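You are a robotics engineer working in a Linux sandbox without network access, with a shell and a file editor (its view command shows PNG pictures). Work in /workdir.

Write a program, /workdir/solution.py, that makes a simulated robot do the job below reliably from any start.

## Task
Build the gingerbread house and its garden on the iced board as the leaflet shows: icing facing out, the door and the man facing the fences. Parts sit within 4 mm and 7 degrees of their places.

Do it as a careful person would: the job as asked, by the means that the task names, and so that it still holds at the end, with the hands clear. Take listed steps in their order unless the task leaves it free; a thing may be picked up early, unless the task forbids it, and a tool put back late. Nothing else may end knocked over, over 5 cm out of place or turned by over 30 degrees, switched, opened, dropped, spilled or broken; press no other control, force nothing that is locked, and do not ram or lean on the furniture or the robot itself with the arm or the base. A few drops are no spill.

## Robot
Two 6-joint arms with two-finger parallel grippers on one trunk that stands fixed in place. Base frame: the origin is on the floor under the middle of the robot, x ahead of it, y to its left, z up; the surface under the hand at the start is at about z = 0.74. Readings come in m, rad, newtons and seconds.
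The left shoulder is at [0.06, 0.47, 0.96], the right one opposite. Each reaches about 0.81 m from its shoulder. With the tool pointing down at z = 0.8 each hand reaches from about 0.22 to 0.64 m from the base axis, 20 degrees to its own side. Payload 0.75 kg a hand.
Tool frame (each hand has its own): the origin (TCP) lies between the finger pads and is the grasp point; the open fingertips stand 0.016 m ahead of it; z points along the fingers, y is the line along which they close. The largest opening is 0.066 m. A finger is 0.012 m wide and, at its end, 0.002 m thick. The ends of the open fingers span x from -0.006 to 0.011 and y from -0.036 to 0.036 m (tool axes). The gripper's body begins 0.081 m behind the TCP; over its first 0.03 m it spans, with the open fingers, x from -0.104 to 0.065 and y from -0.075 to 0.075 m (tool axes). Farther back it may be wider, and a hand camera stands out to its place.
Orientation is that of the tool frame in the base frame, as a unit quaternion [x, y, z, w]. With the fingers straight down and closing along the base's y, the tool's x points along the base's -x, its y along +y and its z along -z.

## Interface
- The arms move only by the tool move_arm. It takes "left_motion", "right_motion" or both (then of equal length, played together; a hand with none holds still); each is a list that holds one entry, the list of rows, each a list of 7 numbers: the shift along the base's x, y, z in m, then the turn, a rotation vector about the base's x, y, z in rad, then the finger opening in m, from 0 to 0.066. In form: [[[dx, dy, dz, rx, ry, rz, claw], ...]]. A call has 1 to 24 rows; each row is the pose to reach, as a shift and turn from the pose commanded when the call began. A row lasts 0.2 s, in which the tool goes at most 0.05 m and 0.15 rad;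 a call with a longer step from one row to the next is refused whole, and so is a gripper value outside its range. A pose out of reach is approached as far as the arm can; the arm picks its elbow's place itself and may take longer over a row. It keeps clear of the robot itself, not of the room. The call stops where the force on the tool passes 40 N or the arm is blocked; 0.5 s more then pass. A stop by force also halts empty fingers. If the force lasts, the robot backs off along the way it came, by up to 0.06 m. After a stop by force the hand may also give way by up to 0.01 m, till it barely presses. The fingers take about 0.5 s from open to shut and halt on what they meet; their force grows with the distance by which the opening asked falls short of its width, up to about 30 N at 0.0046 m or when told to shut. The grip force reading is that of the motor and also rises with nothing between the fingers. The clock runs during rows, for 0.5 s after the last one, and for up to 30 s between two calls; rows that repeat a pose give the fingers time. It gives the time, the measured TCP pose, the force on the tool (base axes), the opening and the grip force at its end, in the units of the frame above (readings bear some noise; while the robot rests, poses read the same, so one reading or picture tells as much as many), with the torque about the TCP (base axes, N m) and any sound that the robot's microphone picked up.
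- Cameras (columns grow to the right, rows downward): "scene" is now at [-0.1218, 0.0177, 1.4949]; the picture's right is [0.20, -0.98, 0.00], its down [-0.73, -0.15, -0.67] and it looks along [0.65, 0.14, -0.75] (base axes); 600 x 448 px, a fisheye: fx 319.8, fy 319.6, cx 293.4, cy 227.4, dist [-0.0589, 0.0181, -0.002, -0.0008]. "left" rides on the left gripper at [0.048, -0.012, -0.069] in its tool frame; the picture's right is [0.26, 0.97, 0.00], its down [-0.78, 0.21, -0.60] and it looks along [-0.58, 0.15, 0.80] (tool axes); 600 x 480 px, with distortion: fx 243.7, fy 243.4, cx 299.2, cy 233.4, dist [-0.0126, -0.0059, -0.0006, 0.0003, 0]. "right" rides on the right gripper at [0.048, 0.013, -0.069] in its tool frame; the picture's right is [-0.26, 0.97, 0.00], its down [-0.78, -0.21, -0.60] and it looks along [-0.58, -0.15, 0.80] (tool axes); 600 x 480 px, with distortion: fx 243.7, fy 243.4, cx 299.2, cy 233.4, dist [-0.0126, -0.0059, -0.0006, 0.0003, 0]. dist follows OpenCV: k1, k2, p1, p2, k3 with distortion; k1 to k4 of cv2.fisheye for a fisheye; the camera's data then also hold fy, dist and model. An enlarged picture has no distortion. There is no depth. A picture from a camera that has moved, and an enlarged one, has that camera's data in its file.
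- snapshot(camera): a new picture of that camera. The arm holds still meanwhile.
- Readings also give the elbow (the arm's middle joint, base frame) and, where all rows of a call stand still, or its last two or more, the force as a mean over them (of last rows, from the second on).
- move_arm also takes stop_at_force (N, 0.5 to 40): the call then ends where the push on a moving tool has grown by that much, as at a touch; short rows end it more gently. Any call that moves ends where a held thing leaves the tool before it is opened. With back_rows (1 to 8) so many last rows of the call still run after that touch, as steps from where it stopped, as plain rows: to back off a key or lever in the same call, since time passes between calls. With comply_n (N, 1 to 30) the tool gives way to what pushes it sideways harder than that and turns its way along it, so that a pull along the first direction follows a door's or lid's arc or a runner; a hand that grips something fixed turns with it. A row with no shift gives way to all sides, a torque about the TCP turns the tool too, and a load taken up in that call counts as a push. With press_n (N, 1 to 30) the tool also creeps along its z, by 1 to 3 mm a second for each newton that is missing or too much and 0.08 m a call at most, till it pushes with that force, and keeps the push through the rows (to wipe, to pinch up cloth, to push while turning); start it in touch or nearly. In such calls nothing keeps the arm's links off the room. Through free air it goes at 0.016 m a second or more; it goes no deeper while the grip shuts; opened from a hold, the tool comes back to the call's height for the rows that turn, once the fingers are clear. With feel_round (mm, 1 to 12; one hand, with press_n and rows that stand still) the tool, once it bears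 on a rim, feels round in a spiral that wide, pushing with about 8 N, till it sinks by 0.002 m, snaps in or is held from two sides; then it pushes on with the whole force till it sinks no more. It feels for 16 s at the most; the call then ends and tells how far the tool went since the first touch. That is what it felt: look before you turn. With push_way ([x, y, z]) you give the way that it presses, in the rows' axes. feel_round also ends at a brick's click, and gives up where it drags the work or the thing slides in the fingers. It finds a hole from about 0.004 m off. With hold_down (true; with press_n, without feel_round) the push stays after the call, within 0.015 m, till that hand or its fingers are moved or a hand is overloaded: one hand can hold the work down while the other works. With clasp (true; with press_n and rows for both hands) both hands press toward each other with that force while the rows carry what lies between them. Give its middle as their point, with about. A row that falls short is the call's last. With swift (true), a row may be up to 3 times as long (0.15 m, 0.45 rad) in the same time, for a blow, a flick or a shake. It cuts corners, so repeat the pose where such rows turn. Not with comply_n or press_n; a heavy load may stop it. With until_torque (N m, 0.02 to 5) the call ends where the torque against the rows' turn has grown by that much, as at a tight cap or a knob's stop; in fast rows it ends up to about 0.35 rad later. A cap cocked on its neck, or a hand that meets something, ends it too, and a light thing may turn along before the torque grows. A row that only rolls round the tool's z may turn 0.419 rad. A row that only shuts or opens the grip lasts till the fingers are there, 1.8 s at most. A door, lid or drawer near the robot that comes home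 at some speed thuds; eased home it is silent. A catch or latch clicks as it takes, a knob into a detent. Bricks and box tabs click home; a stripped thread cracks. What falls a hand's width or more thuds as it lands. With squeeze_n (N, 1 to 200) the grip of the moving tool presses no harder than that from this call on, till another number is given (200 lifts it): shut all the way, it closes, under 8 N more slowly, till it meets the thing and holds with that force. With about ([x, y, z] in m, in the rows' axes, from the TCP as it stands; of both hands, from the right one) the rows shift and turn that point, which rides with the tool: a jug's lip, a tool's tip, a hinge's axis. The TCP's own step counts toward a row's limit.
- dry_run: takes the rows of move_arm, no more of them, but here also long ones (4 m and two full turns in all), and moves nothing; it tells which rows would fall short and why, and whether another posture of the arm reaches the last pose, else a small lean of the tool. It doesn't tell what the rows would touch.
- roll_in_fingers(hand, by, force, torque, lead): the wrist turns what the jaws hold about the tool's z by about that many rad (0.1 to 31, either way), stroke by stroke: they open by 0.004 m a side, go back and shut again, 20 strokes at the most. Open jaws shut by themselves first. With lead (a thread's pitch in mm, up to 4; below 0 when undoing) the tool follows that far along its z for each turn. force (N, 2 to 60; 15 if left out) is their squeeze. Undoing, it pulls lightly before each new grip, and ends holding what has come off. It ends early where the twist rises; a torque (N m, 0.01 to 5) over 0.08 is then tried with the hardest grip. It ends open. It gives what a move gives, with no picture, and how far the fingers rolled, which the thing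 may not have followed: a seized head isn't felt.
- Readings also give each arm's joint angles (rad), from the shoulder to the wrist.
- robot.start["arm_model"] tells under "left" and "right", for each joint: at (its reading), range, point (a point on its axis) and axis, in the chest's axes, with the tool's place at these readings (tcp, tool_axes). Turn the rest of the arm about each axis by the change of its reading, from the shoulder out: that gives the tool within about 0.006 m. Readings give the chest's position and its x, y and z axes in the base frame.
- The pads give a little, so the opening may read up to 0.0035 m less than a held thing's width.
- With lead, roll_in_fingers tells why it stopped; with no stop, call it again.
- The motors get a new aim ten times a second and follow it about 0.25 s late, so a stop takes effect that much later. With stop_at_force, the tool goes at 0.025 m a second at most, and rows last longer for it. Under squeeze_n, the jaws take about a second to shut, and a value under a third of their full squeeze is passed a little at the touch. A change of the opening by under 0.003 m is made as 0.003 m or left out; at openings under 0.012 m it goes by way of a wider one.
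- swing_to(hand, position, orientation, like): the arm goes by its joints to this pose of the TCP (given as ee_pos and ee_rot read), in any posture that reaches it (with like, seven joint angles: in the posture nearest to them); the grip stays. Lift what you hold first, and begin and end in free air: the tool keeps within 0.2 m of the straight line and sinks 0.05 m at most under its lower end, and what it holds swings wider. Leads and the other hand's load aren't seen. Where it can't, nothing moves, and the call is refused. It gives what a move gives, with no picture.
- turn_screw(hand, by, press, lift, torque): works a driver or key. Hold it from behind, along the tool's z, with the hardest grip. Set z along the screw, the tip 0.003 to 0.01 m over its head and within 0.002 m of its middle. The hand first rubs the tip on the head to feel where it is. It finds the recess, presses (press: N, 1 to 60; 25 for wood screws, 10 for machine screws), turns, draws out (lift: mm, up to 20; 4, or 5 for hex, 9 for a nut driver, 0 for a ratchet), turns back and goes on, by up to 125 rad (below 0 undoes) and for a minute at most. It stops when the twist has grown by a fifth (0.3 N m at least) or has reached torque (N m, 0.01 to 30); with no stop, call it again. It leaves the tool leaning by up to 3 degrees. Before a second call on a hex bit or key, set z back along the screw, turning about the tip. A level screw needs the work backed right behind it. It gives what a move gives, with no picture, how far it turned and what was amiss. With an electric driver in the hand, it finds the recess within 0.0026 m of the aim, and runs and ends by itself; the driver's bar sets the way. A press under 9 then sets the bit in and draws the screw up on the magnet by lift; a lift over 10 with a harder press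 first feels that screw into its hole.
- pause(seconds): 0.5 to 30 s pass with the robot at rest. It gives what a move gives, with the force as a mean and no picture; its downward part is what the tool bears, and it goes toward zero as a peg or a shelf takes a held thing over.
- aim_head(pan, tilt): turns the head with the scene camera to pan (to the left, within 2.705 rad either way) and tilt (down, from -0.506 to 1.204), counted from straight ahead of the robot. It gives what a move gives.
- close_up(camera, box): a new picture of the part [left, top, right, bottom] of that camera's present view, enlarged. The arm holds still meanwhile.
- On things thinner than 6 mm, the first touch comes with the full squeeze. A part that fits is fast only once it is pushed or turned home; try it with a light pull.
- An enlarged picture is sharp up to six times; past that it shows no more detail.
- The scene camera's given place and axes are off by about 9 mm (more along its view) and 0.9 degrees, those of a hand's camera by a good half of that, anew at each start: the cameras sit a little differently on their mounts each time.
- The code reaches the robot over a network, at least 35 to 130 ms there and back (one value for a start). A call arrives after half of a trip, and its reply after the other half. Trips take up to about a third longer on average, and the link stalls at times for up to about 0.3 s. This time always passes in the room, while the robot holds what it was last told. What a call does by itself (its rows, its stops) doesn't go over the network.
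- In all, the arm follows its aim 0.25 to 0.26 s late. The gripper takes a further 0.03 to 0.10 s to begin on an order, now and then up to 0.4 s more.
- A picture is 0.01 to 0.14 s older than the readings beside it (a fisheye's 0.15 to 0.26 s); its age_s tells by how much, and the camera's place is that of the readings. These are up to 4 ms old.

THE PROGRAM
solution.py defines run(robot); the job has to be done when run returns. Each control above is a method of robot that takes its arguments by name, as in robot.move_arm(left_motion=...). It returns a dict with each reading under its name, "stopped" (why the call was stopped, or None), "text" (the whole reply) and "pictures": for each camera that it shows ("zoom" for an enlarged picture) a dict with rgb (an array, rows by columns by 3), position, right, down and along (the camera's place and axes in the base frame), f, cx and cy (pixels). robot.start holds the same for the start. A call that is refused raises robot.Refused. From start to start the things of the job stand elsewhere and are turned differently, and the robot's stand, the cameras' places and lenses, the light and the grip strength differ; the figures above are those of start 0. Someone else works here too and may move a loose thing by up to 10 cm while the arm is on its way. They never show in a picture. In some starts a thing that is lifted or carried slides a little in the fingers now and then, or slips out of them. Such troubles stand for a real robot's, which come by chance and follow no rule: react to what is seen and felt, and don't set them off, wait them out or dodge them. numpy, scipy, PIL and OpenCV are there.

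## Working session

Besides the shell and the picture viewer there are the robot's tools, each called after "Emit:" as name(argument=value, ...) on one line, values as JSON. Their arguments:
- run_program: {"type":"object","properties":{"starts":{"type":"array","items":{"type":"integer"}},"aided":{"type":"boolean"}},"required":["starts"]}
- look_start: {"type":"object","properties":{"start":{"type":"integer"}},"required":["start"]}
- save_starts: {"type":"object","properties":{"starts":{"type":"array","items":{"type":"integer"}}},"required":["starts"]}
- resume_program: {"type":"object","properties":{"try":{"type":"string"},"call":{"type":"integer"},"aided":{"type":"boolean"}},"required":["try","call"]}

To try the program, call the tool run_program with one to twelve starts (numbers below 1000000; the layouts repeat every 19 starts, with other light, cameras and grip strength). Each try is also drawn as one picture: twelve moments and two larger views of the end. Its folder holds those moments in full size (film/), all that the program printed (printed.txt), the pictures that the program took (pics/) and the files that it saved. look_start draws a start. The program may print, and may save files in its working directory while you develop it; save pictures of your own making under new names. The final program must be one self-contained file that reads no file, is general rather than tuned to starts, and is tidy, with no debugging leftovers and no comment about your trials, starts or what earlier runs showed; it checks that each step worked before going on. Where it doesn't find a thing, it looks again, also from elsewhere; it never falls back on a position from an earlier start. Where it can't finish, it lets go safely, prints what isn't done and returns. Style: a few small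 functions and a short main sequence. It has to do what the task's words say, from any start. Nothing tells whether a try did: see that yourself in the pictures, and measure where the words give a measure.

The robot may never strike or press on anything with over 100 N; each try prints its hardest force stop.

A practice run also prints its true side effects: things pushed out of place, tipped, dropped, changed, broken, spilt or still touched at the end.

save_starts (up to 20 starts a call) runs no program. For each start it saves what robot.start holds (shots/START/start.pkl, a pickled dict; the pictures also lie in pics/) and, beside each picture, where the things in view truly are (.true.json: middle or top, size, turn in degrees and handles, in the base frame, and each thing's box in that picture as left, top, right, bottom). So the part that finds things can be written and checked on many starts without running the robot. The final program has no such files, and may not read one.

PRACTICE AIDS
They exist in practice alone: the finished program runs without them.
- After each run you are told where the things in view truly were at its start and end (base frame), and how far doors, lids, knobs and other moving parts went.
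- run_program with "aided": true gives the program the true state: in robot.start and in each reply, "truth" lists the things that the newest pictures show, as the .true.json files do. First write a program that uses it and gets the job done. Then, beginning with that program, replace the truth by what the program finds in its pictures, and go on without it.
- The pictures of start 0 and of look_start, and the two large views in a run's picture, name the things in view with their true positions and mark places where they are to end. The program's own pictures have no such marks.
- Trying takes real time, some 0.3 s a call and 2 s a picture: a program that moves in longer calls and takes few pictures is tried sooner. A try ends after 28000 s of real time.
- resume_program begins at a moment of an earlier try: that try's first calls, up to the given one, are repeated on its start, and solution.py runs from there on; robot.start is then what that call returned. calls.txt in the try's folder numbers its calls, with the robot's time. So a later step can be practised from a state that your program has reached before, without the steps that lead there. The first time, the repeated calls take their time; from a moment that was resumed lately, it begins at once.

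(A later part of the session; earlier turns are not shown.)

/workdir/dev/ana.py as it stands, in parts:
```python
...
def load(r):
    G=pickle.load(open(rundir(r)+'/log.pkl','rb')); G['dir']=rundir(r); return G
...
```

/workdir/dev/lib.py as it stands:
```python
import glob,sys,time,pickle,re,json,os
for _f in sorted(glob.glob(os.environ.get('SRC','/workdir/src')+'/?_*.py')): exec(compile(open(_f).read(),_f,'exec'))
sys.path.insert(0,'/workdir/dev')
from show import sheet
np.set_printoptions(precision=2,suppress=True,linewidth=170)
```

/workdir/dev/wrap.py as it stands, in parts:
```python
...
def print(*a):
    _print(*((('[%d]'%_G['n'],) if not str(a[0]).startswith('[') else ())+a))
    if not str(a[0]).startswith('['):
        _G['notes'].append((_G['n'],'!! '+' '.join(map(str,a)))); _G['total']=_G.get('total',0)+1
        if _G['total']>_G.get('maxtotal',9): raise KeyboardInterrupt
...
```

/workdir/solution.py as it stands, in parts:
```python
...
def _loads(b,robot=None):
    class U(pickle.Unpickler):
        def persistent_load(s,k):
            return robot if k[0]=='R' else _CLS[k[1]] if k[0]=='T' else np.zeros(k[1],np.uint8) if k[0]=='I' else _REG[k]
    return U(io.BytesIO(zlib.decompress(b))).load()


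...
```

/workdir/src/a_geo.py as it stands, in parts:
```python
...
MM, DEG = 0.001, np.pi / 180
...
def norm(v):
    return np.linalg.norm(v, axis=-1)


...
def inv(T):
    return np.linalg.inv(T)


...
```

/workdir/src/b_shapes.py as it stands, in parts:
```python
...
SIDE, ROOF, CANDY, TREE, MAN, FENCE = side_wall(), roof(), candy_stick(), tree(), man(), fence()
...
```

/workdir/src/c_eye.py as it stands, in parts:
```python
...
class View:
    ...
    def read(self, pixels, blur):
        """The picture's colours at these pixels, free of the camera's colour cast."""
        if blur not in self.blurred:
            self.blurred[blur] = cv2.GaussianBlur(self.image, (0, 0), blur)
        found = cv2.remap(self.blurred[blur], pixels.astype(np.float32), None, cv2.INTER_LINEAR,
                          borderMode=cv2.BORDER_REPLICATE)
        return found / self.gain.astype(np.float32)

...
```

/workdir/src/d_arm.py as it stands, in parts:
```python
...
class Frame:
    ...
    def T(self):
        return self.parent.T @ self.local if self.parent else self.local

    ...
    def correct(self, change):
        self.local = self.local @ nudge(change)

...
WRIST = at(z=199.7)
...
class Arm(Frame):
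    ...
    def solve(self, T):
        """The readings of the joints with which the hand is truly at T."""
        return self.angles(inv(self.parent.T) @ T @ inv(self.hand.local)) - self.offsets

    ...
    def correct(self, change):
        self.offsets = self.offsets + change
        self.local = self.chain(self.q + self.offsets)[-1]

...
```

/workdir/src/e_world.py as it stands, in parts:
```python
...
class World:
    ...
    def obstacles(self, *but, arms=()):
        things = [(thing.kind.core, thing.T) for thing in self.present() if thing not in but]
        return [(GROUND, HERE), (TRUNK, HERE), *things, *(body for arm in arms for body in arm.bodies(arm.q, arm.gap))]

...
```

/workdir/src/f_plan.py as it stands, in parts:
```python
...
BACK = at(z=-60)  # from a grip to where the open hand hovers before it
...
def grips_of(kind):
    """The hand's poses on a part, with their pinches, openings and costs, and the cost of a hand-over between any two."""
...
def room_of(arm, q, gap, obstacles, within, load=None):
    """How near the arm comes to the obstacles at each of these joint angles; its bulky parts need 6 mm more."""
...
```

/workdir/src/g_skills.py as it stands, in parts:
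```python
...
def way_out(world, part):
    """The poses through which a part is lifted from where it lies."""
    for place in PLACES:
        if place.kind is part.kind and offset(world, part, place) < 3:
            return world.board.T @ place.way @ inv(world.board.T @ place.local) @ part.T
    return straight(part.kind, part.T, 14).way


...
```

```bash
cd /workdir; cat dev/t52.py; echo ------; cat dev/t54.py; echo -----; cat dev/mock.py; echo ----; cat lay.txt | head -40; ls runs; ls runs/019* | head -30
```

```text
# why a fallen part has no grip: RUN:START:CK:NAME
import sys
args=sys.argv[1:]; __name__='x'; exec(open('/workdir/dev/ana.py').read())
def fallen(a):
    r,s,n,name=a.split(':'); G=load(r+':'+s); w=_loads(G['cks'][int(n)][1])
    for arm in w.arms: arm.q=arm.home.copy(); arm.correct(0); arm.load=None
    return w,next(t for t in w.things if t.kind.name.startswith(name) and t.parent is None and (t.kind is not ROOF))
for a in args:
    w,part=fallen(a); g=grips_of(part.kind); way=way_out(w,part); print(a,part.T[:3,3],'up',part.T[:3,2],'normal',part.T[:3,1])
    for arm in w.arms:
        hands=(part.T@part.kind.turns[:,None]@g.poses).reshape(-1,4,4); P=g.pinches*len(part.kind.turns); gaps=np.tile(g.gaps,len(part.kind.turns))
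        c=grip_costs(w,part,way,arm,g.poses,g.gaps).ravel()
        q=arm.solve(np.array([hands,hands@BACK,*(T@inv(part.T)@hands for T in way[1:])])); ok=np.isfinite(strain(q).max(0))
        rows=[]
        for k in np.flatnonzero(ok):
            r=[room_of(arm,q[j,k,None],gaps[k],w.obstacles(part),0.02)[0]/MM for j in range(len(q))]
            rows.append((min(r[0],r[1]-5),k,r))
        print('  ',arm.name,'reach',ok.sum(),'free',np.isfinite(c).sum(),'%.1f'%c.min())
        for m,k,r in sorted(rows,key=lambda x:-x[0])[:3]: print('     ',np.round(P[k].point),'w',P[k].width,'d',P[k].depth,'z',hands[k][:3,2],np.round(r,1))
------
# shove plans: RUN:START:CK:NAME
import sys
A=sys.argv[1:]; sys.argv=sys.argv[:1]; exec(open('/workdir/dev/t52.py').read())
for a in A:
    w,part=fallen(a); print(a,part.T[:3,3],'up',part.T[:3,2],'normal',part.T[:3,1])
    print('   near:',[(t.kind.name[:8],np.round(t.T[:2,3],2),round(clearance(part.kind.core,part.T[None],[(t.kind.core,t.T)],0.06)[0]/MM)) for t in w.present() if t is not part and clearance(part.kind.core,part.T[None],[(t.kind.core,t.T)],0.06)[0]<0.05])
    place=next(p for p in itertools.chain(*STEPS) if p.kind is part.kind)
    for k in range(5):
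        t=time.time(); step=plan(w,part,place)
        if not step: print('   none %.0fs'%(time.time()-t)); break
        print('  ',step[0].__name__,step[1].name,'%.0fs'%(time.time()-t),end=' ')
        if step[0] is not shove: print(); break
        H=part.T@step[3]; print('shift',step[4][:3,3],'hand',H[:3,3],'z',H[:3,2])
        part.local=step[5]; step[1].tried.append(H); print('      -> mid',middle_of(part),'up',part.T[:3,2])
-----
exec(open('/workdir/dev/lib.py').read())
def layouts():
    L={}
    for line in open('/workdir/lay.txt'):
        if line.startswith('START'): cur=L.setdefault(int(line.split()[1]),[]); continue
        m=re.match(r'\s+([a-z ]+?)\s+(\[.*?\]) (\[.*?\]) (\S+) (\S+) ',line)
        cur.append((m[1],np.array(eval(m[2])),float(m[4]),float(m[5])))
    return L
LAY=layouts(); _D=pickle.load(open('/workdir/dev/lolly.pkl','rb'))
class R:
    class Refused(Exception): pass
def mock_world(k):
    r=R(); r.start=pickle.load(open(f'/workdir/shots/{k}/start.pkl','rb'))
    w=World(r); w.scene.put(None,at(-120,0,1490),0)
    for s in w.stands: s.known=False
    roofs=[t for t in w.loose if t.kind is ROOF]
    for name,c,yaw,tilt in LAY[k]:
        flat=pose([*c[:2],TABLE])@at(yaw=yaw)
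        if name=='iced board':
            w.board.put(None,flat,0); w.leaflet.put(None,flat@at(0,220),0)
            w.table=Solid([(box(c[0]/MM-200,c[0]/MM+520,c[1]/MM-650,c[1]/MM+650,715,740),CLOTH)])
        if name=='wall stand': w.stands[0].put(None,flat,0)
        if name=='gingerbread door gable' and not w.stands[0].known: w.stands[0].put(None,flat@at(0,-35),0)
        if name=='gingerbread man' and not w.stands[1].known: w.stands[1].put(None,flat,0)
        if name=='trimmings stand': w.stands[1].put(None,flat,0)
        if name=='candy stick': w.stands[2].put(None,flat,0)
        if name=='gingerbread roof': roofs.pop().put(None,flat,0)
        if 'lollipop' in name:
            t=next(t for t in w.loose if t.kind.name==name)
            t.put(None,pose(c)@at(yaw=_D.get((k,name),yaw-90)+90)@turn(0,tilt*DEG)@pose(-t.kind.core.centre),0)
    for a in w.arms: a.q=a.home.copy(); a.correct(0)
    return w
ROWS=[0]
def _drive(self,path,wait,touching=False):
    ROWS[0]+=len(path)+wait+2.5
    self.q=np.array(path[-1]); self.correct(0)
def _grip(self,gap,squeeze=5):
    ROWS[0]+=7; self.claw=gap; self.gap=gap if gap else self._w
Arm.drive=_drive; Arm.grip=_grip
LOOKS=[0]
def look(w,c,*a,**k): LOOKS[0]+=1; return [True]*len(a)
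def find(w,t):
    if not t.known: raise SystemExit
    park(w,*w.arms)
    if t.parent is None and not t.kind.steady and not peer_at(w,middle_of(t)): print('NOPEER',end=' ')
_take=take
def take(w,arm,part,G,pinch):
    arm._w=pinch.width; arm.gap=opening(pinch)
    return _take(w,arm,part,G,pinch)
_plan=plan
def describe(step):
    if not step: return 'NOGRIP'
    f,arm,part=step[:3]; s=f'{f.__name__[:4]}:{arm.name[0]}'
    if f.__name__ in('pick_up','hand_over'):
        p=step[-1]; G=step[-2]; s+=f'({p.point[0]:.0f},{p.point[2]:.0f},w{p.width:.0f}'+(f',s{p.skew})' if p.skew else ')')
    else: s+=('%.0f'%(np.arccos(step[3].lean[2,2])/DEG) if any(step[3].local is p.local for p in itertools.chain(*STEPS)) else 'YARD' if step[3].local is YARD.local else 'TABLE')+f'(z{(w.board.T@step[3].local@step[4]@inv(part.local))[2,2]:.1f})'
    return s
def plan(w,part,place):
    t=time.time(); step=_plan(w,part,place); print(describe(step)+(f'[{time.time()-t:.0f}s]' if time.time()-t>3 else ''),end=' ',flush=True); return step
_route=route
def route(w,arm,goal):
    t=time.time()
    try: r=_route(w,arm,goal)
    except Trouble:
        obs=w.obstacles(arm.load,arms=[arm.other]); print('ROUTEFAIL',arm.q,goal,room_of(arm,np.array([arm.q,goal]),arm.gap if arm.load else max(arm.gap,arm.claw),obs,0.03,arm.load)/MM,arm.other.q); raise SystemExit
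    if time.time()-t>1.5 or len(r)>3: print('{route %d %.0fs}'%(len(r),time.time()-t),end=' ')
    return r
if __name__=='__main__':
  for k in map(int,sys.argv[1:]):
    w=mock_world(k); t0=time.time(); ROWS[0]=LOOKS[0]=0
    print('== layout',k,'unknown:',[t.kind.name for t in w.things if not t.known])
    for place in itertools.chain(*STEPS):
        if not any(t.known and t.kind is place.kind and all(misfit(w,t,o)>1 for o in itertools.chain(*STEPS)) for t in w.things): continue
        print(place.kind.name[:6].upper(),end=' ')
        try: fill(w,place)
        except Trouble as e: print('FAILED',e); break
    print('  time %.0f s, sim %.0f s, looks %d'%(time.time()-t0,ROWS[0]*0.2,LOOKS[0]))
----
START 0 [0.204, 0.843] [0.2715, 0.1003, 1.069] [0.4188, -0.2503, 1.0059] [-0.1218  0.0177  1.4949] 319.8 [-0.0001, -0.0002, 0.9603] [0.06, 0.47, 0.0]
   biscuit tree               [0.613, -0.426, 0.793] [0.05, 0.008, 0.084] -98.0 0 [0.751, 0.835] {}
   biscuit tree               [0.625, -0.343, 0.793] [0.05, 0.008, 0.084] -98.0 0 [0.751, 0.835] {}
   candy stick                [0.57, -0.519, 0.758] [0.013, 0.013, 0.126] -94.0 90 [0.752, 0.765] {}
   gingerbread door gable     [0.552, 0.199, 0.812] [0.11, 0.01, 0.121] -85.0 0 [0.751, 0.872] {}
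   gingerbread man            [0.535, -0.372, 0.786] [0.046, 0.008, 0.069] -98.0 0 [0.751, 0.82] {}
   gingerbread roof           [0.405, 0.412, 0.754] [0.095, 0.132, 0.028] -114.0 0 [0.74, 0.768] {}
   gingerbread roof           [0.749, 0.36, 0.754] [0.095, 0.132, 0.028] 51.0 0 [0.74, 0.768] {}
   gingerbread side wall      [0.413, 0.187, 0.783] [0.082, 0.008, 0.063] -85.0 0 [0.751, 0.814] {}
   gingerbread side wall      [0.483, 0.193, 0.783] [0.082, 0.008, 0.063] -85.0 0 [0.751, 0.814] {}
   gingerbread window gable   [0.623, 0.206, 0.812] [0.11, 0.008, 0.121] -85.0 0 [0.751, 0.872] {}
   iced board                 [0.498, -0.078, 0.756] [0.3, 0.224, 0.032] -90.0 0 [0.74, 0.771] {}
   red lollipop               [0.799, -0.422, 0.748] [0.024, 0.024, 0.075] 64.0 81 [0.728, 0.769] {}
   trimmings stand            [0.535, -0.372, 0.754] [0.176, 0.22, 0.028] -98.0 0 [0.74, 0.767] {}
   wafer fence                [0.445, -0.402, 0.772] [0.056, 0.008, 0.042] -98.0 0 [0.751, 0.793] {}
   wafer fence                [0.457, -0.319, 0.772] [0.056, 0.008, 0.042] -98.0 0 [0.751, 0.793] {}
   yellow lollipop            [0.498, -0.486, 0.748] [0.024, 0.024, 0.075] 122.0 81 [0.725, 0.771] {}
START 1 [-0.438, 1.018] [0.337, 0.1046, 1.0] [0.3242, -0.1395, 1.055] [-0.1389 -0.0319  1.4807] 319.8 [0.0001, 0.0001, 0.9603] [0.06, 0.47, 0.0]
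   biscuit tree               [0.548, -0.275, 0.793] [0.05, 0.008, 0.084] -87.0 0 [0.751, 0.835] {}
   biscuit tree               [0.553, -0.359, 0.793] [0.05, 0.008, 0.084] -87.0 0 [0.751, 0.835] {}
   candy stick                [0.339, -0.486, 0.758] [0.013, 0.013, 0.126] -57.0 90 [0.752, 0.765] {}
   gingerbread door gable     [0.51, 0.219, 0.812] [0.11, 0.01, 0.121] -94.0 0 [0.751, 0.872] {}
   gingerbread man            [0.466, -0.322, 0.786] [0.046, 0.008, 0.069] -87.0 0 [0.751, 0.82] {}
   gingerbread roof           [0.382, 0.356, 0.754] [0.095, 0.132, 0.028] -90.0 0 [0.74, 0.768] {}
   gingerbread roof           [0.675, 0.341, 0.754] [0.095, 0.132, 0.028] 69.0 0 [0.74, 0.768] {}
   gingerbread side wall      [0.371, 0.23, 0.783] [0.082, 0.008, 0.063] -94.0 0 [0.751, 0.814] {}
   gingerbread side wall      [0.441, 0.225, 0.783] [0.082, 0.008, 0.063] -94.0 0 [0.751, 0.814] {}
   gingerbread window gable   [0.581, 0.214, 0.812] [0.11, 0.008, 0.121] -94.0 0 [0.751, 0.872] {}
   iced board                 [0.462, -0.042, 0.756] [0.3, 0.224, 0.032] -90.0 0 [0.74, 0.771] {}
   red lollipop               [0.606, -0.315, 0.748] [0.024, 0.024, 0.075] 12.0 81 [0.726, 0.771] {}
   wafer fence                [0.379, -0.284, 0.772] [0.056, 0.008, 0.042] -87.0 0 [0.751, 0.793] {}
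   wafer fence                [0.383, -0.368, 0.772] [0.056, 0.008, 0.042] -87.0 0 [0.751, 0.793] {}
   wall stand                 [0.476, 0.222, 0.751] [0.132, 0.25, 0.023] -94.0 0 [0.74, 0.762] {}
   yellow lollipop            [0.57, -0.458, 0.748] [0.024, 0.024, 0.075] 170.0 81 [0.725, 0.771] {}
START 2 [-0.384, 1.201] [0.3518, 0.001, 0.9518] [0.4095, -0.3946, 0.9983] [-0.1509 -0.0227  1.4683] 319.8 [0.0001, 0.0, 0.9601] [0.06, 0.47, 0.0]
   biscuit tree               [0.517, -0.462, 0.793] [0.05, 0.008, 0.084] -90.0 0 [0.751, 0.835] {}
   biscuit tree               [0.517, -0.378, 0.793] [0.05, 0.008, 0.084] -90.0 0 [0.751, 0.835] {}
   candy stick                [0.366, -0.591, 0.758] [0.013, 0.013, 0.126] -91.0 90 [0.752, 0.765] {}
   gingerbread door gable     [0.486, 0.11, 0.812] [0.11, 0.01, 0.121] -92.0 0 [0.751, 0.872] {}
   gingerbread man            [0.432, -0.42, 0.786] [0.046, 0.008, 0.069] -90.0 0 [0.751, 0.82] {}
002_start1
003_start0
004_start19
004_start20
004_start21
004_start22
004_start23
004_start24
004_start25
004_start26
004_start27
004_start28
004_start29
004_start30
005_start18
006_start12
006_start13
006_start4
006_start8
007_start0
007_start13
007_start8
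007_start9
008_start12
008_start13
008_start8
009_start12
010_start12
010_start13
010_start15
010_start4
011_start31
011_start32
011_start33
011_start38
011_start42
011_start43
011_start46
011_start49
012_start34
012_start35
012_start36
012_start39
012_start40
012_start41
012_start44
012_start45
012_start47
012_start48
013_start61
013_start66
014_start37
014_start50
014_start51
014_start52
014_start57
014_start59
014_start62
014_start64
014_start65
014_start68
014_start80
014_start85
015_start102
015_start103
015_start104
015_start107
015_start108
015_start110
015_start111
015_start113
015_start96
015_start97
015_start98
015_start99
016_start102
016_start103
016_start104
016_start107
016_start108
016_start110
016_start111
016_start113
016_start96
016_start97
016_start98
016_start99
017_start115
017_start117
017_start120
017_start121
017_start122
017_start123
017_start124
017_start127
017_start128
017_start129
017_start130
017_start131
018_start133
018_start135
018_start136
018_start137
018_start138
018_start140
018_start141
018_start144
018_start145
018_start147
018_start150
018_start151
019_start152
019_start153
019_start154
019_start158
019_start160
019_start161
019_start162
019_start164
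019_start165
019_start166
019_start167
019_start168
runs/019_start152:
calls.txt
film
film.png
log.pkl
pics
printed.txt
solution.py

runs/019_start153:
calls.txt
film
film.png
log.pkl
pics
printed.txt
solution.py

runs/019_start154:
calls.txt
film
film.png
log.pkl
pics
printed.txt
solution.py

runs/019_start158:
calls.txt
film
```

```bash
cd /workdir; cat runs/019_start152/printed.txt | tail -30; timeout 100 python dev/ana.py 019:152 ls | grep '#' | tail -30; cat dev/ana.py | head -60
```

```text
[272] the roof isn't where it should be
[278] no grip gets the roof to its place
[285] no grip gets the roof to its place
[292] no grip gets the roof to its place
[296] no grip gets the roof to its place
[303] no grip gets the roof to its place
[307] no grip gets the roof to its place
[314] no grip gets the roof to its place
[318] no grip gets the roof to its place
[325] no grip gets the roof to its place
[329] no grip gets the roof to its place
[336] no grip gets the roof to its place
[340] no grip gets the roof to its place
[347] the roof doesn't get to its place
[347] Not done: roof, roof, candy stick, tree, tree, red lollipop, yellow lollipop, man, fence, fence
calls 347 sim 786 s real 2734 s cpu 287 s
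#64 pick_up left window gable
#75 hand_over left window gable
#91 put_down right window gable
#114 pick_up left door gable
#128 put_down left door gable
#159 pick_up left side wall
#169 put_down left side wall
#204 pick_up left side wall
#214 hand_over left side wall
#231 put_down right side wall
#269 pick_up left roof
#272 !! the roof isn't where it should be
#278 !! no grip gets the roof to its place
#285 !! no grip gets the roof to its place
#292 !! no grip gets the roof to its place
#296 !! no grip gets the roof to its place
#303 !! no grip gets the roof to its place
#307 !! no grip gets the roof to its place
#314 !! no grip gets the roof to its place
#318 !! no grip gets the roof to its place
#325 !! no grip gets the roof to its place
#329 !! no grip gets the roof to its place
#336 !! no grip gets the roof to its place
#340 !! no grip gets the roof to its place
#347 !! the roof doesn't get to its place
#347 !! Not done: roof, roof, candy stick, tree, tree, red lollipop, yellow lollipop, man, fence, fence
exec(open('/workdir/dev/lib.py').read()); exec(open('/workdir/dev/keep.py').read())
def rundir(r):
    if os.path.isdir('/workdir/runs/'+r): return '/workdir/runs/'+r
    a,b=r.split(':'); return '/workdir/runs/%03d_start%s'%(int(a),b)
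def load(r):
    G=pickle.load(open(rundir(r)+'/log.pkl','rb')); G['dir']=rundir(r); return G
def image(G,n):
    if 'files' not in G:
        fs=sorted((f for f in glob.glob(G['dir']+'/pics/*.png') if not os.path.basename(f).startswith('000')),key=lambda f:int(os.path.basename(f).split('_')[0]))
        ns=[c[0] for c in G['calls'] if c[3].get('pictures')]
        if len(ns)!=len(fs): print('picture count',len(ns),len(fs))
        G['files']=dict(zip(ns[::-1],fs[::-1]))
    return cv2.imread(G['files'][n])[...,::-1]
def restore(G,m):
    w,cls,d,thing,a,k=_loads(m['before']); v=object.__new__(View); v.__dict__.update(d); v.blurred={}
    for f in w.belief.frames:
        if not hasattr(f,'leeway'): f.leeway=f.slack=f.slack+np.zeros((6,6))
    if not hasattr(v,'postures'): v.postures=[(a_,a_.q,a_.gap) for a_ in w.arms]; w.arms[1].other,w.arms[0].other=w.arms
    v.image=image(G,m['n']).astype(np.float32); w.stage(v); return w,v,thing,a,k
def overlay(v,things,im=None,reach=3):
    im=np.ascontiguousarray(v.image.astype(np.uint8)) if im is None else im
    for t in things:
        o=Outline(v,t,t.T,700)
        if len(o.points)==0: continue
        off,wt=o.edges(reach); ok=((np.abs(off)<1.3)&(wt>0.15)).any(1)
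        for p,k in zip(o.pixels,ok): cv2.circle(im,(int(p[0]*16),int(p[1]*16)),14,(0,255,0) if k else (255,0,255),-1,cv2.LINE_AA,4)
    return im
def line(i,m):
    c=_KINDS[m['name']].core.centre if m['name'] in _KINDS else np.zeros(3)
    d=apply(inv(m['T0'])@m['T'],c)-c
    return '%d:n%d %s %s%s %s %s'%(i,m['n'],m['cam'][0],m['name'][:9],'*' if m['held'] else '',{True:'+',False:'NO',None:'none'}[m['r']],
        ' '.join('%.2f/%d'%f[:2] for f in m['fits']))+(' d%.1f,%.1f'%(norm(d)/MM,norm(twist_of(inv(m['T0'])@m['T'])[3:])/DEG) if m['r'] else '')
if __name__=='__main__':
    G=load(sys.argv[1]); cmd=sys.argv[2]
    if cmd=='ls':
        lo,hi=(int(sys.argv[3]),int(sys.argv[4])) if len(sys.argv)>3 else (0,1e9)
        items=[(m['n'],0,line(i,m)) for i,m in enumerate(G['meas'])]+[(n,1,'\n#%d %s\n'%(n,t)) for n,t in G['notes']]
        print(re.sub(r'( \| )?\n( \| )?\n?','\n',' | '.join(t for n,_,t in sorted(items,key=lambda x:x[:2]) if lo<=n<=hi)))
    if cmd=='see':
        ims=[];lab=[]
        for i in sys.argv[5:]:
            m=G['meas'][int(i.rstrip('br'))]; w,v,t,a,k=restore(G,m)
            if i[-1] not in 'br':
                r=measure(w,v,t,*a,**k); w.stage(v)
            ims.append(overlay(v,[t]) if i[-1]!='r' else v.image.astype(np.uint8)); lab.append(line(int(i.rstrip('br')),m))
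        sheet(ims,'/workdir/pics/m.png',int(sys.argv[3]),float(sys.argv[4]),lab)
class Replay:
    class Refused(Exception): pass
    class End(BaseException): pass
    def __init__(s,G,n=0):
        s.G=G; s.i=next((i for i,c in enumerate(G['calls']) if c[0]>n),0); s.n=n
        s.start=dict(G['start'],pictures={c:dict({k:np.array(v) if isinstance(v,list) else v for k,v in json.load(open(G['dir']+f'/pics/000_{c}.json')).items()},rgb=cv2.imread(G['dir']+f'/pics/000_{c}.png')[...,::-1]) for c in('scene','left','right') if os.path.exists(G['dir']+f'/pics/000_{c}.png')})
    def __getattr__(s,name):
        def call(**kw):
            if s.i>=len(s.G['calls']) or s.G['calls'][s.i][1]!=name: raise Replay.End(name)
            s.n,_,s.kw,o=s.G['calls'][s.i]; s.i+=1
            if 'refused' in o: raise s.Refused(o['refused'])
            o=dict(o); o['pictures']={c:dict(p,rgb=image(s.G,s.n)) for c,p in o['pictures'].items()}; return o
        return call
TRUE={'door gable':'gingerbread door gable','window gable':'gingerbread window gable','side wall':'gingerbread side wall','roof':'gingerbread roof','man':'gingerbread man','tree':'biscuit tree','fence':'wafer fence'}
```

View /workdir/runs/019_start152/film.png

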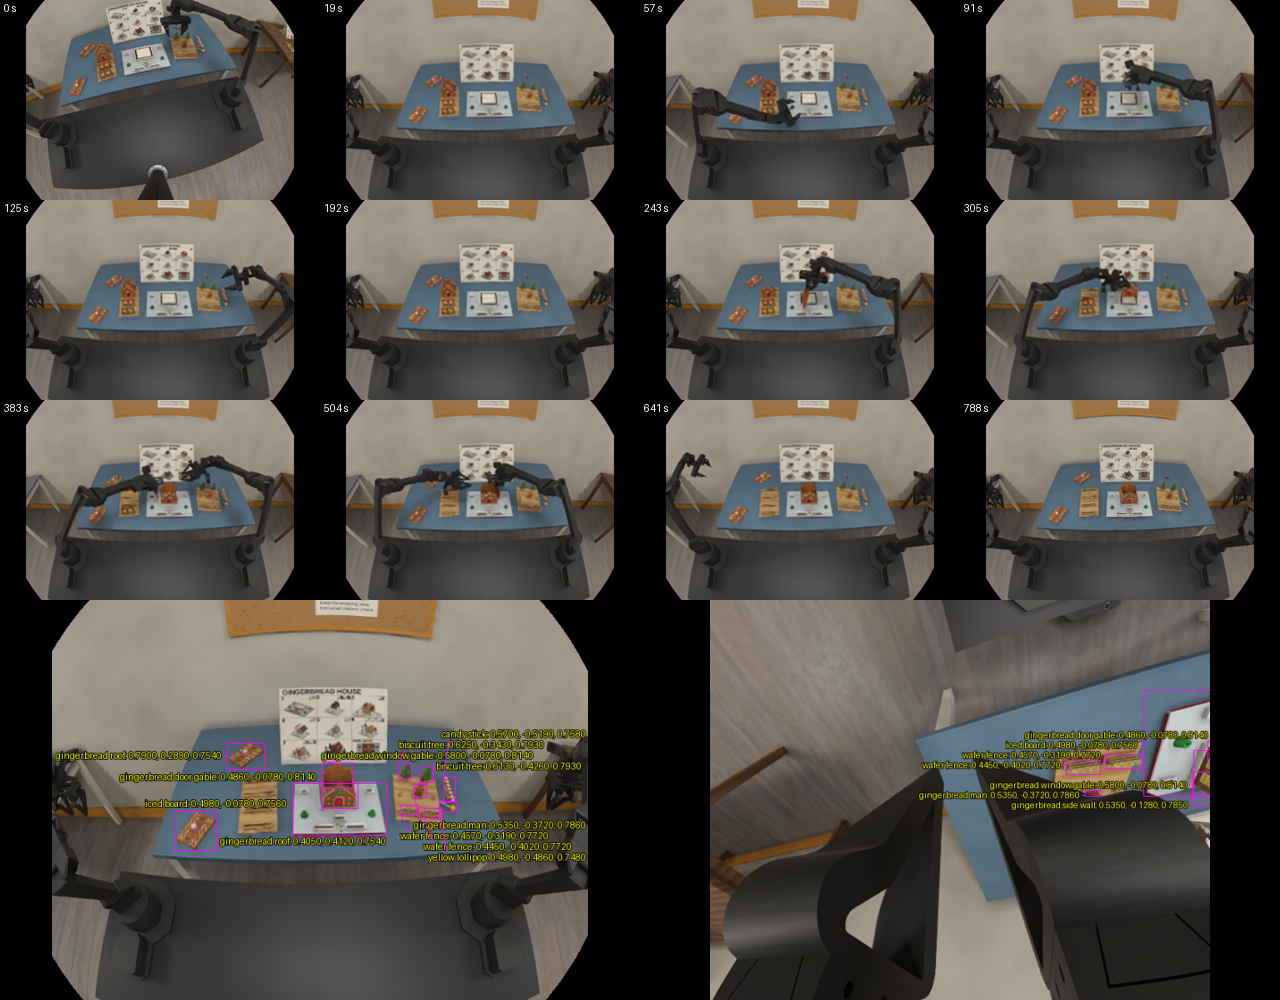

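```bash
cd /workdir; cat > dev/t68.py <<'E'
# reach on a far roof
import sys
A=sys.argv[1:]; sys.argv=sys.argv[:1]; __name__='x'; exec(open('/workdir/dev/ana.py').read())
G=load(A[0]); print(sorted(G['cks']) if isinstance(G['cks'],dict) else [(i,c[0]) for i,c in enumerate(G['cks'])][-8:])
w=_loads(G['cks'][int(A[1])][1])
for arm in w.arms: arm.q=arm.home.copy(); arm.correct(0); arm.load=None; arm.tried.clear()
part=max((t for t in w.things if t.kind is ROOF),key=lambda t:t.T[0,3]); print(part.T[:3,3],part.T[:3,0])
arm=w.arms[0]; print(arm.offsets/DEG, arm.parent.T[:3,3])
g=grips_of(ROOF); way=way_out(w,part)
hands=(part.T@part.kind.turns[:,None]@g.poses).reshape(-1,4,4); P=g.pinches*2; gaps=np.tile(g.gaps,2)
wr=(hands@inv(WRIST))[:,:3,3]; d=norm(wr-arm.shoulder[:3,3])
q=arm.solve(np.array([hands,hands@BACK,*(T@inv(part.T)@hands for T in way[1:])]))
for k in np.argsort(d)[:25]:
    r=[room_of(arm,q[j,k,None],gaps[k],w.obstacles(part),0.02)[0]/MM if np.isfinite(q[j,k]).all() else np.nan for j in range(len(q))]
    print(np.round(P[k].point),P[k].width,'z',hands[k][:3,2].round(2),'x',hands[k][:3,0].round(2),'d %.3f'%d[k],q[0,k].round(2),np.round(r,1))
E
timeout 200 python dev/t68.py 019:152 -1
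```

```text
[64, 75, 91, 114, 128, 159, 169, 204, 214, 231, 269, 278, 285, 292, 296, 303, 307, 314, 318, 325, 329, 336, 340, 347]Traceback (most recent call last):
  File "/workdir/dev/t68.py", line 5, in <module>
    w=_loads(G['cks'][int(A[1])][1])
             ~~~~~~~~^^^^^^^^^^^
KeyError: -1
```

```bash
cd /workdir; timeout 200 python dev/t68.py 019:152 285
```

```text
[64, 75, 91, 114, 128, 159, 169, 204, 214, 231, 269, 278, 285, 292, 296, 303, 307, 314, 318, 325, 329, 336, 340, 347]
[0.8  0.28 0.74] [0.62 0.79 0.  ]
[-0.32  0.23 -0.5   1.91 -2.17 -0.59] [-0.  0.  0.]
[-24  57   4] 8 z [ 0.99 -0.14  0.  ] x [-0.14 -0.99  0.  ] d 0.536 [ 0.29  1.31  1.16 -3.    0.95 -1.67] [-19.5 -19.4 -13.9 -23.5]
[-24  57   4] 8 z [ 0.99 -0.14  0.  ] x [ 0.14  0.99 -0.  ] d 0.536 [ 0.3   1.32  1.15 -2.98  0.95  1.46] [-19.4 -19.4 -13.9 -23.5]
[-24  57   4] 8 z [ 0.92 -0.39  0.  ] x [0.39 0.92 0.  ] d 0.537 [0.19 1.32 1.15 2.83 0.95 1.75] [-19.5 -19.4 -13.9 -23.6]
[-24  57   4] 8 z [ 0.92 -0.39  0.  ] x [-0.39 -0.92 -0.  ] d 0.538 [ 0.18  1.32  1.14  2.81  0.95 -1.37] [-19.5 -19.4 -13.9 -23.6]
[-24  57   4] 8 z [0.99 0.12 0.  ] x [ 0.12 -0.99  0.  ] d 0.551 [ 0.4   1.36  1.04 -2.53  0.98 -1.98] [-19.5 -19.5 -13.9 -23.6]
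[-24  57   4] 8 z [0.99 0.12 0.  ] x [-0.12  0.99 -0.  ] d 0.554 [ 0.41  1.37  1.02 -2.51  0.97  1.14] [-19.5 -19.4 -13.9 -23.6]
[24 57  4] 8 z [ 0.99 -0.14  0.  ] x [-0.14 -0.99  0.  ] d 0.554 [ 0.2   1.37  1.02 -3.1   0.85 -1.61] [-19.4 -19.5 -13.8 -23.6]
[24 57  4] 8 z [ 0.99 -0.14  0.  ] x [ 0.14  0.99 -0.  ] d 0.554 [ 0.22  1.37  1.01 -3.08  0.85  1.52] [-19.4 -19.5 -13.8 -23.6]
[-24  57   4] 8 z [ 0.79 -0.62  0.  ] x [0.62 0.79 0.  ] d 0.556 [0.09 1.38 1.   2.37 0.99 2.07] [-19.5 -19.5 -13.9 -23.6]
[24 57  4] 8 z [ 0.92 -0.39  0.  ] x [0.39 0.92 0.  ] d 0.559 [0.11 1.39 0.97 2.7  0.87 1.87] [-19.4 -19.5 -13.8 -23.6]
[-24  57   4] 8 z [ 0.79 -0.62  0.  ] x [-0.62 -0.79 -0.  ] d 0.559 [ 0.08  1.39  0.97  2.35  0.98 -1.05] [-19.4 -19.4 -13.9 -23.6]
[24 57  4] 8 z [ 0.92 -0.39  0.  ] x [-0.39 -0.92 -0.  ] d 0.561 [ 0.1   1.4   0.95  2.67  0.86 -1.26] [-19.4 -19.5 -13.8 -23.6]
[24 57  4] 8 z [0.99 0.12 0.  ] x [ 0.12 -0.99  0.  ] d 0.565 [ 0.31  1.41  0.92 -2.6   0.88 -1.97] [-19.4 -19.5 -13.8 -23.7]
[24 57  4] 8 z [0.99 0.12 0.  ] x [-0.12  0.99 -0.  ] d 0.567 [ 0.32  1.42  0.9  -2.58  0.88  1.16] [-19.4 -19.5 -13.8 -23.7]
[ 0  0 20] 22 z [ 0.89 -0.38 -0.25] x [-0.23  0.1  -0.97] d 0.580 [ 0.2   1.35  0.75  2.43  0.37 -2.54] [-25.2  -9.9  -8.2  16.8]
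[ 0  0 20] 22 z [ 0.89 -0.38 -0.25] x [-0.23  0.1  -0.97] d 0.580 [ 0.2   1.35  0.75  2.43  0.37 -2.54] [-25.2  -9.9  -8.2  16.8]
[24 57  4] 8 z [ 0.79 -0.62  0.  ] x [0.62 0.79 0.  ] d 0.582 [0.02 1.49 0.73 2.21 0.93 2.26] [-19.4 -19.5 -13.8 -23.7]
[-24  57   4] 8 z [0.93 0.37 0.  ] x [ 0.37 -0.93  0.  ] d 0.582 [ 0.48  1.49  0.73 -2.09  1.06 -2.34] [-19.5 -19.5 -13.9 -23.6]
[24 57  4] 8 z [ 0.79 -0.62  0.  ] x [-0.62 -0.79 -0.  ] d 0.585 [ 0.01  1.51  0.69  2.18  0.92 -0.85] [-19.4 -19.5 -13.8 -23.7]
[-24  57   4] 8 z [0.93 0.37 0.  ] x [-0.37  0.93 -0.  ] d 0.586 [ 0.49  1.52  0.68 -2.07  1.05  0.76] [-19.4 -19.5 -13.9 -23.7]
[ 0  0 20] 22 z [ 0.86 -0.12 -0.5 ] x [ 0.49 -0.07  0.87] d 0.587 [ 0.29  1.31  0.66 -0.81  0.21 -2.29] [-25.4  -9.2 -22.    3. ]
[ 0  0 20] 22 z [ 0.86 -0.12 -0.5 ] x [ 0.49 -0.07  0.87] d 0.587 [ 0.29  1.31  0.66 -0.81  0.21 -2.29] [-25.4  -9.2 -22.    3. ]
[ 0  0 20] 22 z [ 0.8  -0.34 -0.5 ] x [ 0.46 -0.2   0.87] d 0.589 [0.21 1.32 0.64 0.88 0.26 2.14] [-25.4  -9.2 -22.    3. ]
[ 0  0 20] 22 z [ 0.8  -0.34 -0.5 ] x [ 0.46 -0.2   0.87] d 0.589 [0.21 1.32 0.64 0.88 0.26 2.14] [-25.4  -9.2 -22.    3. ]
[ 0  0 20] 22 z [ 0.86 -0.12 -0.5 ] x [-0.49  0.07 -0.87] d 0.589 [ 0.29  1.32  0.63 -0.71  0.23  0.75] [ 0.8 19.8 17.8 20. ]
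```

```bash
cd /workdir; cat dev/t61.py; cat dev/wrap.py | head -80; cat dev/keep.py | head -40
```

```text
# changes of the truth over the calls: RUN:START lo hi names...
import sys
A=sys.argv[1:]; __name__='x'; exec(open('/workdir/dev/ana.py').read())
G=load(A[0]); last={}
for n,name,kw,o in G['calls']:
    if int(A[1])<=n<=int(A[2]):
        s=[]
        for x in o.get('truth') or []:
            if any(a in x['name'] for a in A[3:]):
                v=(*np.round(np.array(x['centre'])/MM).astype(int).tolist(),x['yaw'],x.get('tilt',0))
                if v not in last.setdefault(x['name'],[]): s.append('%s %s'%(x['name'][-9:],v)); last[x['name']].append(v)
        arm=[k[0] for k in kw if k.endswith('_motion')]
        if s or arm: print(n,'%.0f'%o.get('time',0),name[:5],*(['%s %s F%s g%.1f'%(arm[0],np.round(np.array(o[('left' if arm[0]=='l' else 'right')+'_ee_pos'])/MM),np.round(o[('left' if arm[0]=='l' else 'right')+'_wrist_force']),o[('left' if arm[0]=='l' else 'right')+'_finger_gap']/MM)] if arm and 'time' in o else []),'; '.join(s))
_G=dict(calls=[],meas=[],cks={},notes=[],n=0,truth=None,t=0)
def _say(*a): print('[%d]'%_G['n'],*a); _G['notes'].append((_G['n'],' '.join(map(str,a))))
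class _Robot:
    def __init__(s,r): s.r=r; s.start=r.start; s.Refused=r.Refused
    def __getattr__(s,name):
        def call(**kw):
            _G['n']+=1
            try: o=getattr(s.r,name)(**kw)
            except s.Refused as e: _G['calls'].append((_G['n'],name,kw,dict(refused=str(e)))); raise
            _G['truth']=o.get('truth',_G['truth']); _G['t']=o.get('time',_G['t'])
            _G['calls'].append((_G['n'],name,kw,{k:({c:{a:b for a,b in p.items() if a!='rgb'} for c,p in v.items()} if k=='pictures' else v) for k,v in o.items()}))
            return o
        return call
def _name(t): return t.kind.name if t.kind else 'fingers'
_picture=World.picture
def _pic(w,*a,**k):
    v=_picture(w,*a,**k); v.n=_G['n']; return v
World.picture=_pic
_measure=measure
def measure(w,view,thing,*a,**k):
    before=_dumps((w,view.__class__,{x:y for x,y in view.__dict__.items() if x not in('blurred','solids')},thing,a,k)) if _G.get('full',1) else None
    _G['fits']=[]; t0=time.process_time(); T0=thing.T.copy()
    r=_measure(w,view,thing,*a,**k)
    _G['meas'].append(dict(n=view.n,name=_name(thing),cam=view.camera.name,r=r,fits=list(_G['fits']),before=before,T0=T0,T=thing.T.copy(),camT=view.camera.T.copy(),
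        board=w.board.T.copy(),truth=_G['truth'],cpu=time.process_time()-t0,held=bool(w.holder(thing))))
    return r
_fit=fit
def fit(*a,**k):
    m=_fit(*a,**k); _G.setdefault('fits',[]).append((m.share,m.count,m.twist)); return m
def _ck(w,tag): _G['cks'][_G['n']]=(tag,_dumps(w))
_plan=plan
def plan(w,part,place):
    _ck(w,'plan '+part.kind.name); step=_plan(w,part,place)
    if step: _G['notes'].append((_G['n'],'%s %s %s'%(step[0].__name__,step[1].name,part.kind.name)))
    return step
_get_ready=get_ready
def get_ready(w):
    _G['w']=w
    if not _G.get('resumed'): _get_ready(w); _ck(w,'ready')
_World=World
_run=run
def _main(robot): _run(robot)
def _resume(run_dir,n):
    _G.update(resumed=pickle.load(open(f'/workdir/runs/{run_dir}/log.pkl','rb'))['cks'][n][1],n=n) if isinstance(run_dir,str) else _G.update(resumed=base64.b64decode(run_dir),n=n)
def World(robot):
    return _loads(_G['resumed'],robot) if _G.get('resumed') else _World(robot)
_print=print
def print(*a):
    _print(*((('[%d]'%_G['n'],) if not str(a[0]).startswith('[') else ())+a))
    if not str(a[0]).startswith('['):
        _G['notes'].append((_G['n'],'!! '+' '.join(map(str,a)))); _G['total']=_G.get('total',0)+1
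        if _G['total']>_G.get('maxtotal',9): raise KeyboardInterrupt
def run(robot):
    t0=time.time(); np.set_printoptions(precision=2,suppress=True,linewidth=200)
    _G['start']={k:v for k,v in robot.start.items() if k!='pictures'}
    try: _main(_Robot(robot))
    except KeyboardInterrupt: _print('too many troubles')
    except BaseException: _print(traceback.format_exc()[-700:])
    w=_G.pop('w',None)
    if w: _ck(w,'end')
    _print('calls %d sim %.0f s real %.0f s cpu %.0f s'%(_G['n'],_G['t'],time.time()-t0,time.process_time()))
    pickle.dump(_G,open('log.pkl','wb'))
import pickle, time, traceback, io, zlib, base64
_KINDS={k.name:k for k in (BOARD,LEAFLET,DOOR,WINDOW,SIDE,TREE,MAN,FENCE,ROOF,CANDY,RED_LOLLY,YELLOW_LOLLY,*STANDS)}
_REG={**{('K',n):k for n,k in _KINDS.items()},**{('L',n):k.look for n,k in _KINDS.items()},**{('C',n):k.core for n,k in _KINDS.items()},
      ('S','G'):GROUND,('S','T'):TRUNK,('S','F'):FOREARM,('S','U'):UPPER_ARM}
_IDS={id(v):k for k,v in _REG.items()}
_CLS={c.__name__:c for c in (World,Frame,Arm,Belief,Solid,View,Pinch,Place,Match)}
class _P(pickle.Pickler):
    def persistent_id(s,o):
        if type(o).__name__=='_Robot': return ('R',)
        if isinstance(o,type) and _CLS.get(o.__name__) is o: return ('T',o.__name__)
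        if isinstance(o,np.ndarray) and o.ndim==3 and o.shape[2]==3 and o.size>100000: return ('I',o.shape)
        return _IDS.get(id(o))
    def reducer_override(s,o):
        if _CLS.get(type(o).__name__) is type(o):
            if isinstance(o,tuple): return tuple.__new__,(type(o),tuple(o))
            return object.__new__,(type(o),),o.__dict__
        return NotImplemented
def _dumps(o):
    b=io.BytesIO(); _P(b).dump(o); return zlib.compress(b.getvalue(),1)
def _loads(b,robot=None):
    class U(pickle.Unpickler):
        def persistent_load(s,k):
            return robot if k[0]=='R' else _CLS[k[1]] if k[0]=='T' else np.zeros(k[1],np.uint8) if k[0]=='I' else _REG[k]
    return U(io.BytesIO(zlib.decompress(b))).load()
```

```bash
cd /workdir; cat > dev/t69.py <<'E'
# loose things that were moved while lying on the table
import sys,glob,pickle,os
import numpy as np
for d in sorted(glob.glob('/workdir/runs/01[1-9]_*')):
    if not os.path.exists(d+'/log.pkl'): continue
    try: G=pickle.load(open(d+'/log.pkl','rb'))
    except Exception as e: continue
    seen={}
    for n,name,kw,o in G['calls']:
        for x in o.get('truth') or []:
            c=np.array(x['centre'])
            if c[2]<0.76 and any(k in x['name'] for k in('roof','lolli','candy','stand','board')):
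                L=seen.setdefault(x['name'],[])
                if not any(np.linalg.norm(c-p[0])<0.02 for p in L): L.append((c,x['yaw'],n))
    out=[]
    for k,L in seen.items():
        m=2 if 'roof' in k else 1
        for c,yaw,n in L[m:]:
            p=min(L[:m],key=lambda p:np.linalg.norm(p[0]-c)); sh=np.array([0.06,0.47*np.sign(c[1])])
            out.append('%s n%d %s y%d->%s y%d d%.0f r%.0f->%.0f'%(k[-8:],n,p[0][:2],p[1],c[:2],yaw,1000*np.linalg.norm(p[0]-c),1000*np.linalg.norm(p[0][:2]-sh),1000*np.linalg.norm(c[:2]-sh)))
    if out: print(d[-12:],int(d.split('start')[1])%19,' | '.join(out))
E
timeout 500 python dev/t69.py
```

```text
/014_start51 13 ead roof n440 [0.347 0.391] y-90->[0.392 0.432] y-90 d61 r298->334
/014_start57 0 lollipop n769 [ 0.498 -0.486] y122->[ 0.442 -0.252] y54 d241 r438->440
/016_start97 2 ead roof n178 [0.715 0.247] y126->[0.728 0.269] y125 d26 r692->698
019_start152 0 ead roof n270 [0.749 0.36 ] y51->[0.779 0.309] y52 d59 r698->737 | ead roof n272 [0.749 0.36 ] y51->[0.79  0.289] y52 d82 r698->752
019_start161 9 ead roof n328 [0.771 0.365] y-11->[0.774 0.446] y-12 d81 r719->714
019_start164 12 ead roof n330 [0.353 0.386] y-47->[0.299 0.41 ] y-45 d59 r305->246
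019_start167 15 dy stick n449 [ 0.433 -0.516] y-100->[ 0.483 -0.523] y-111 d52 r376->426
```

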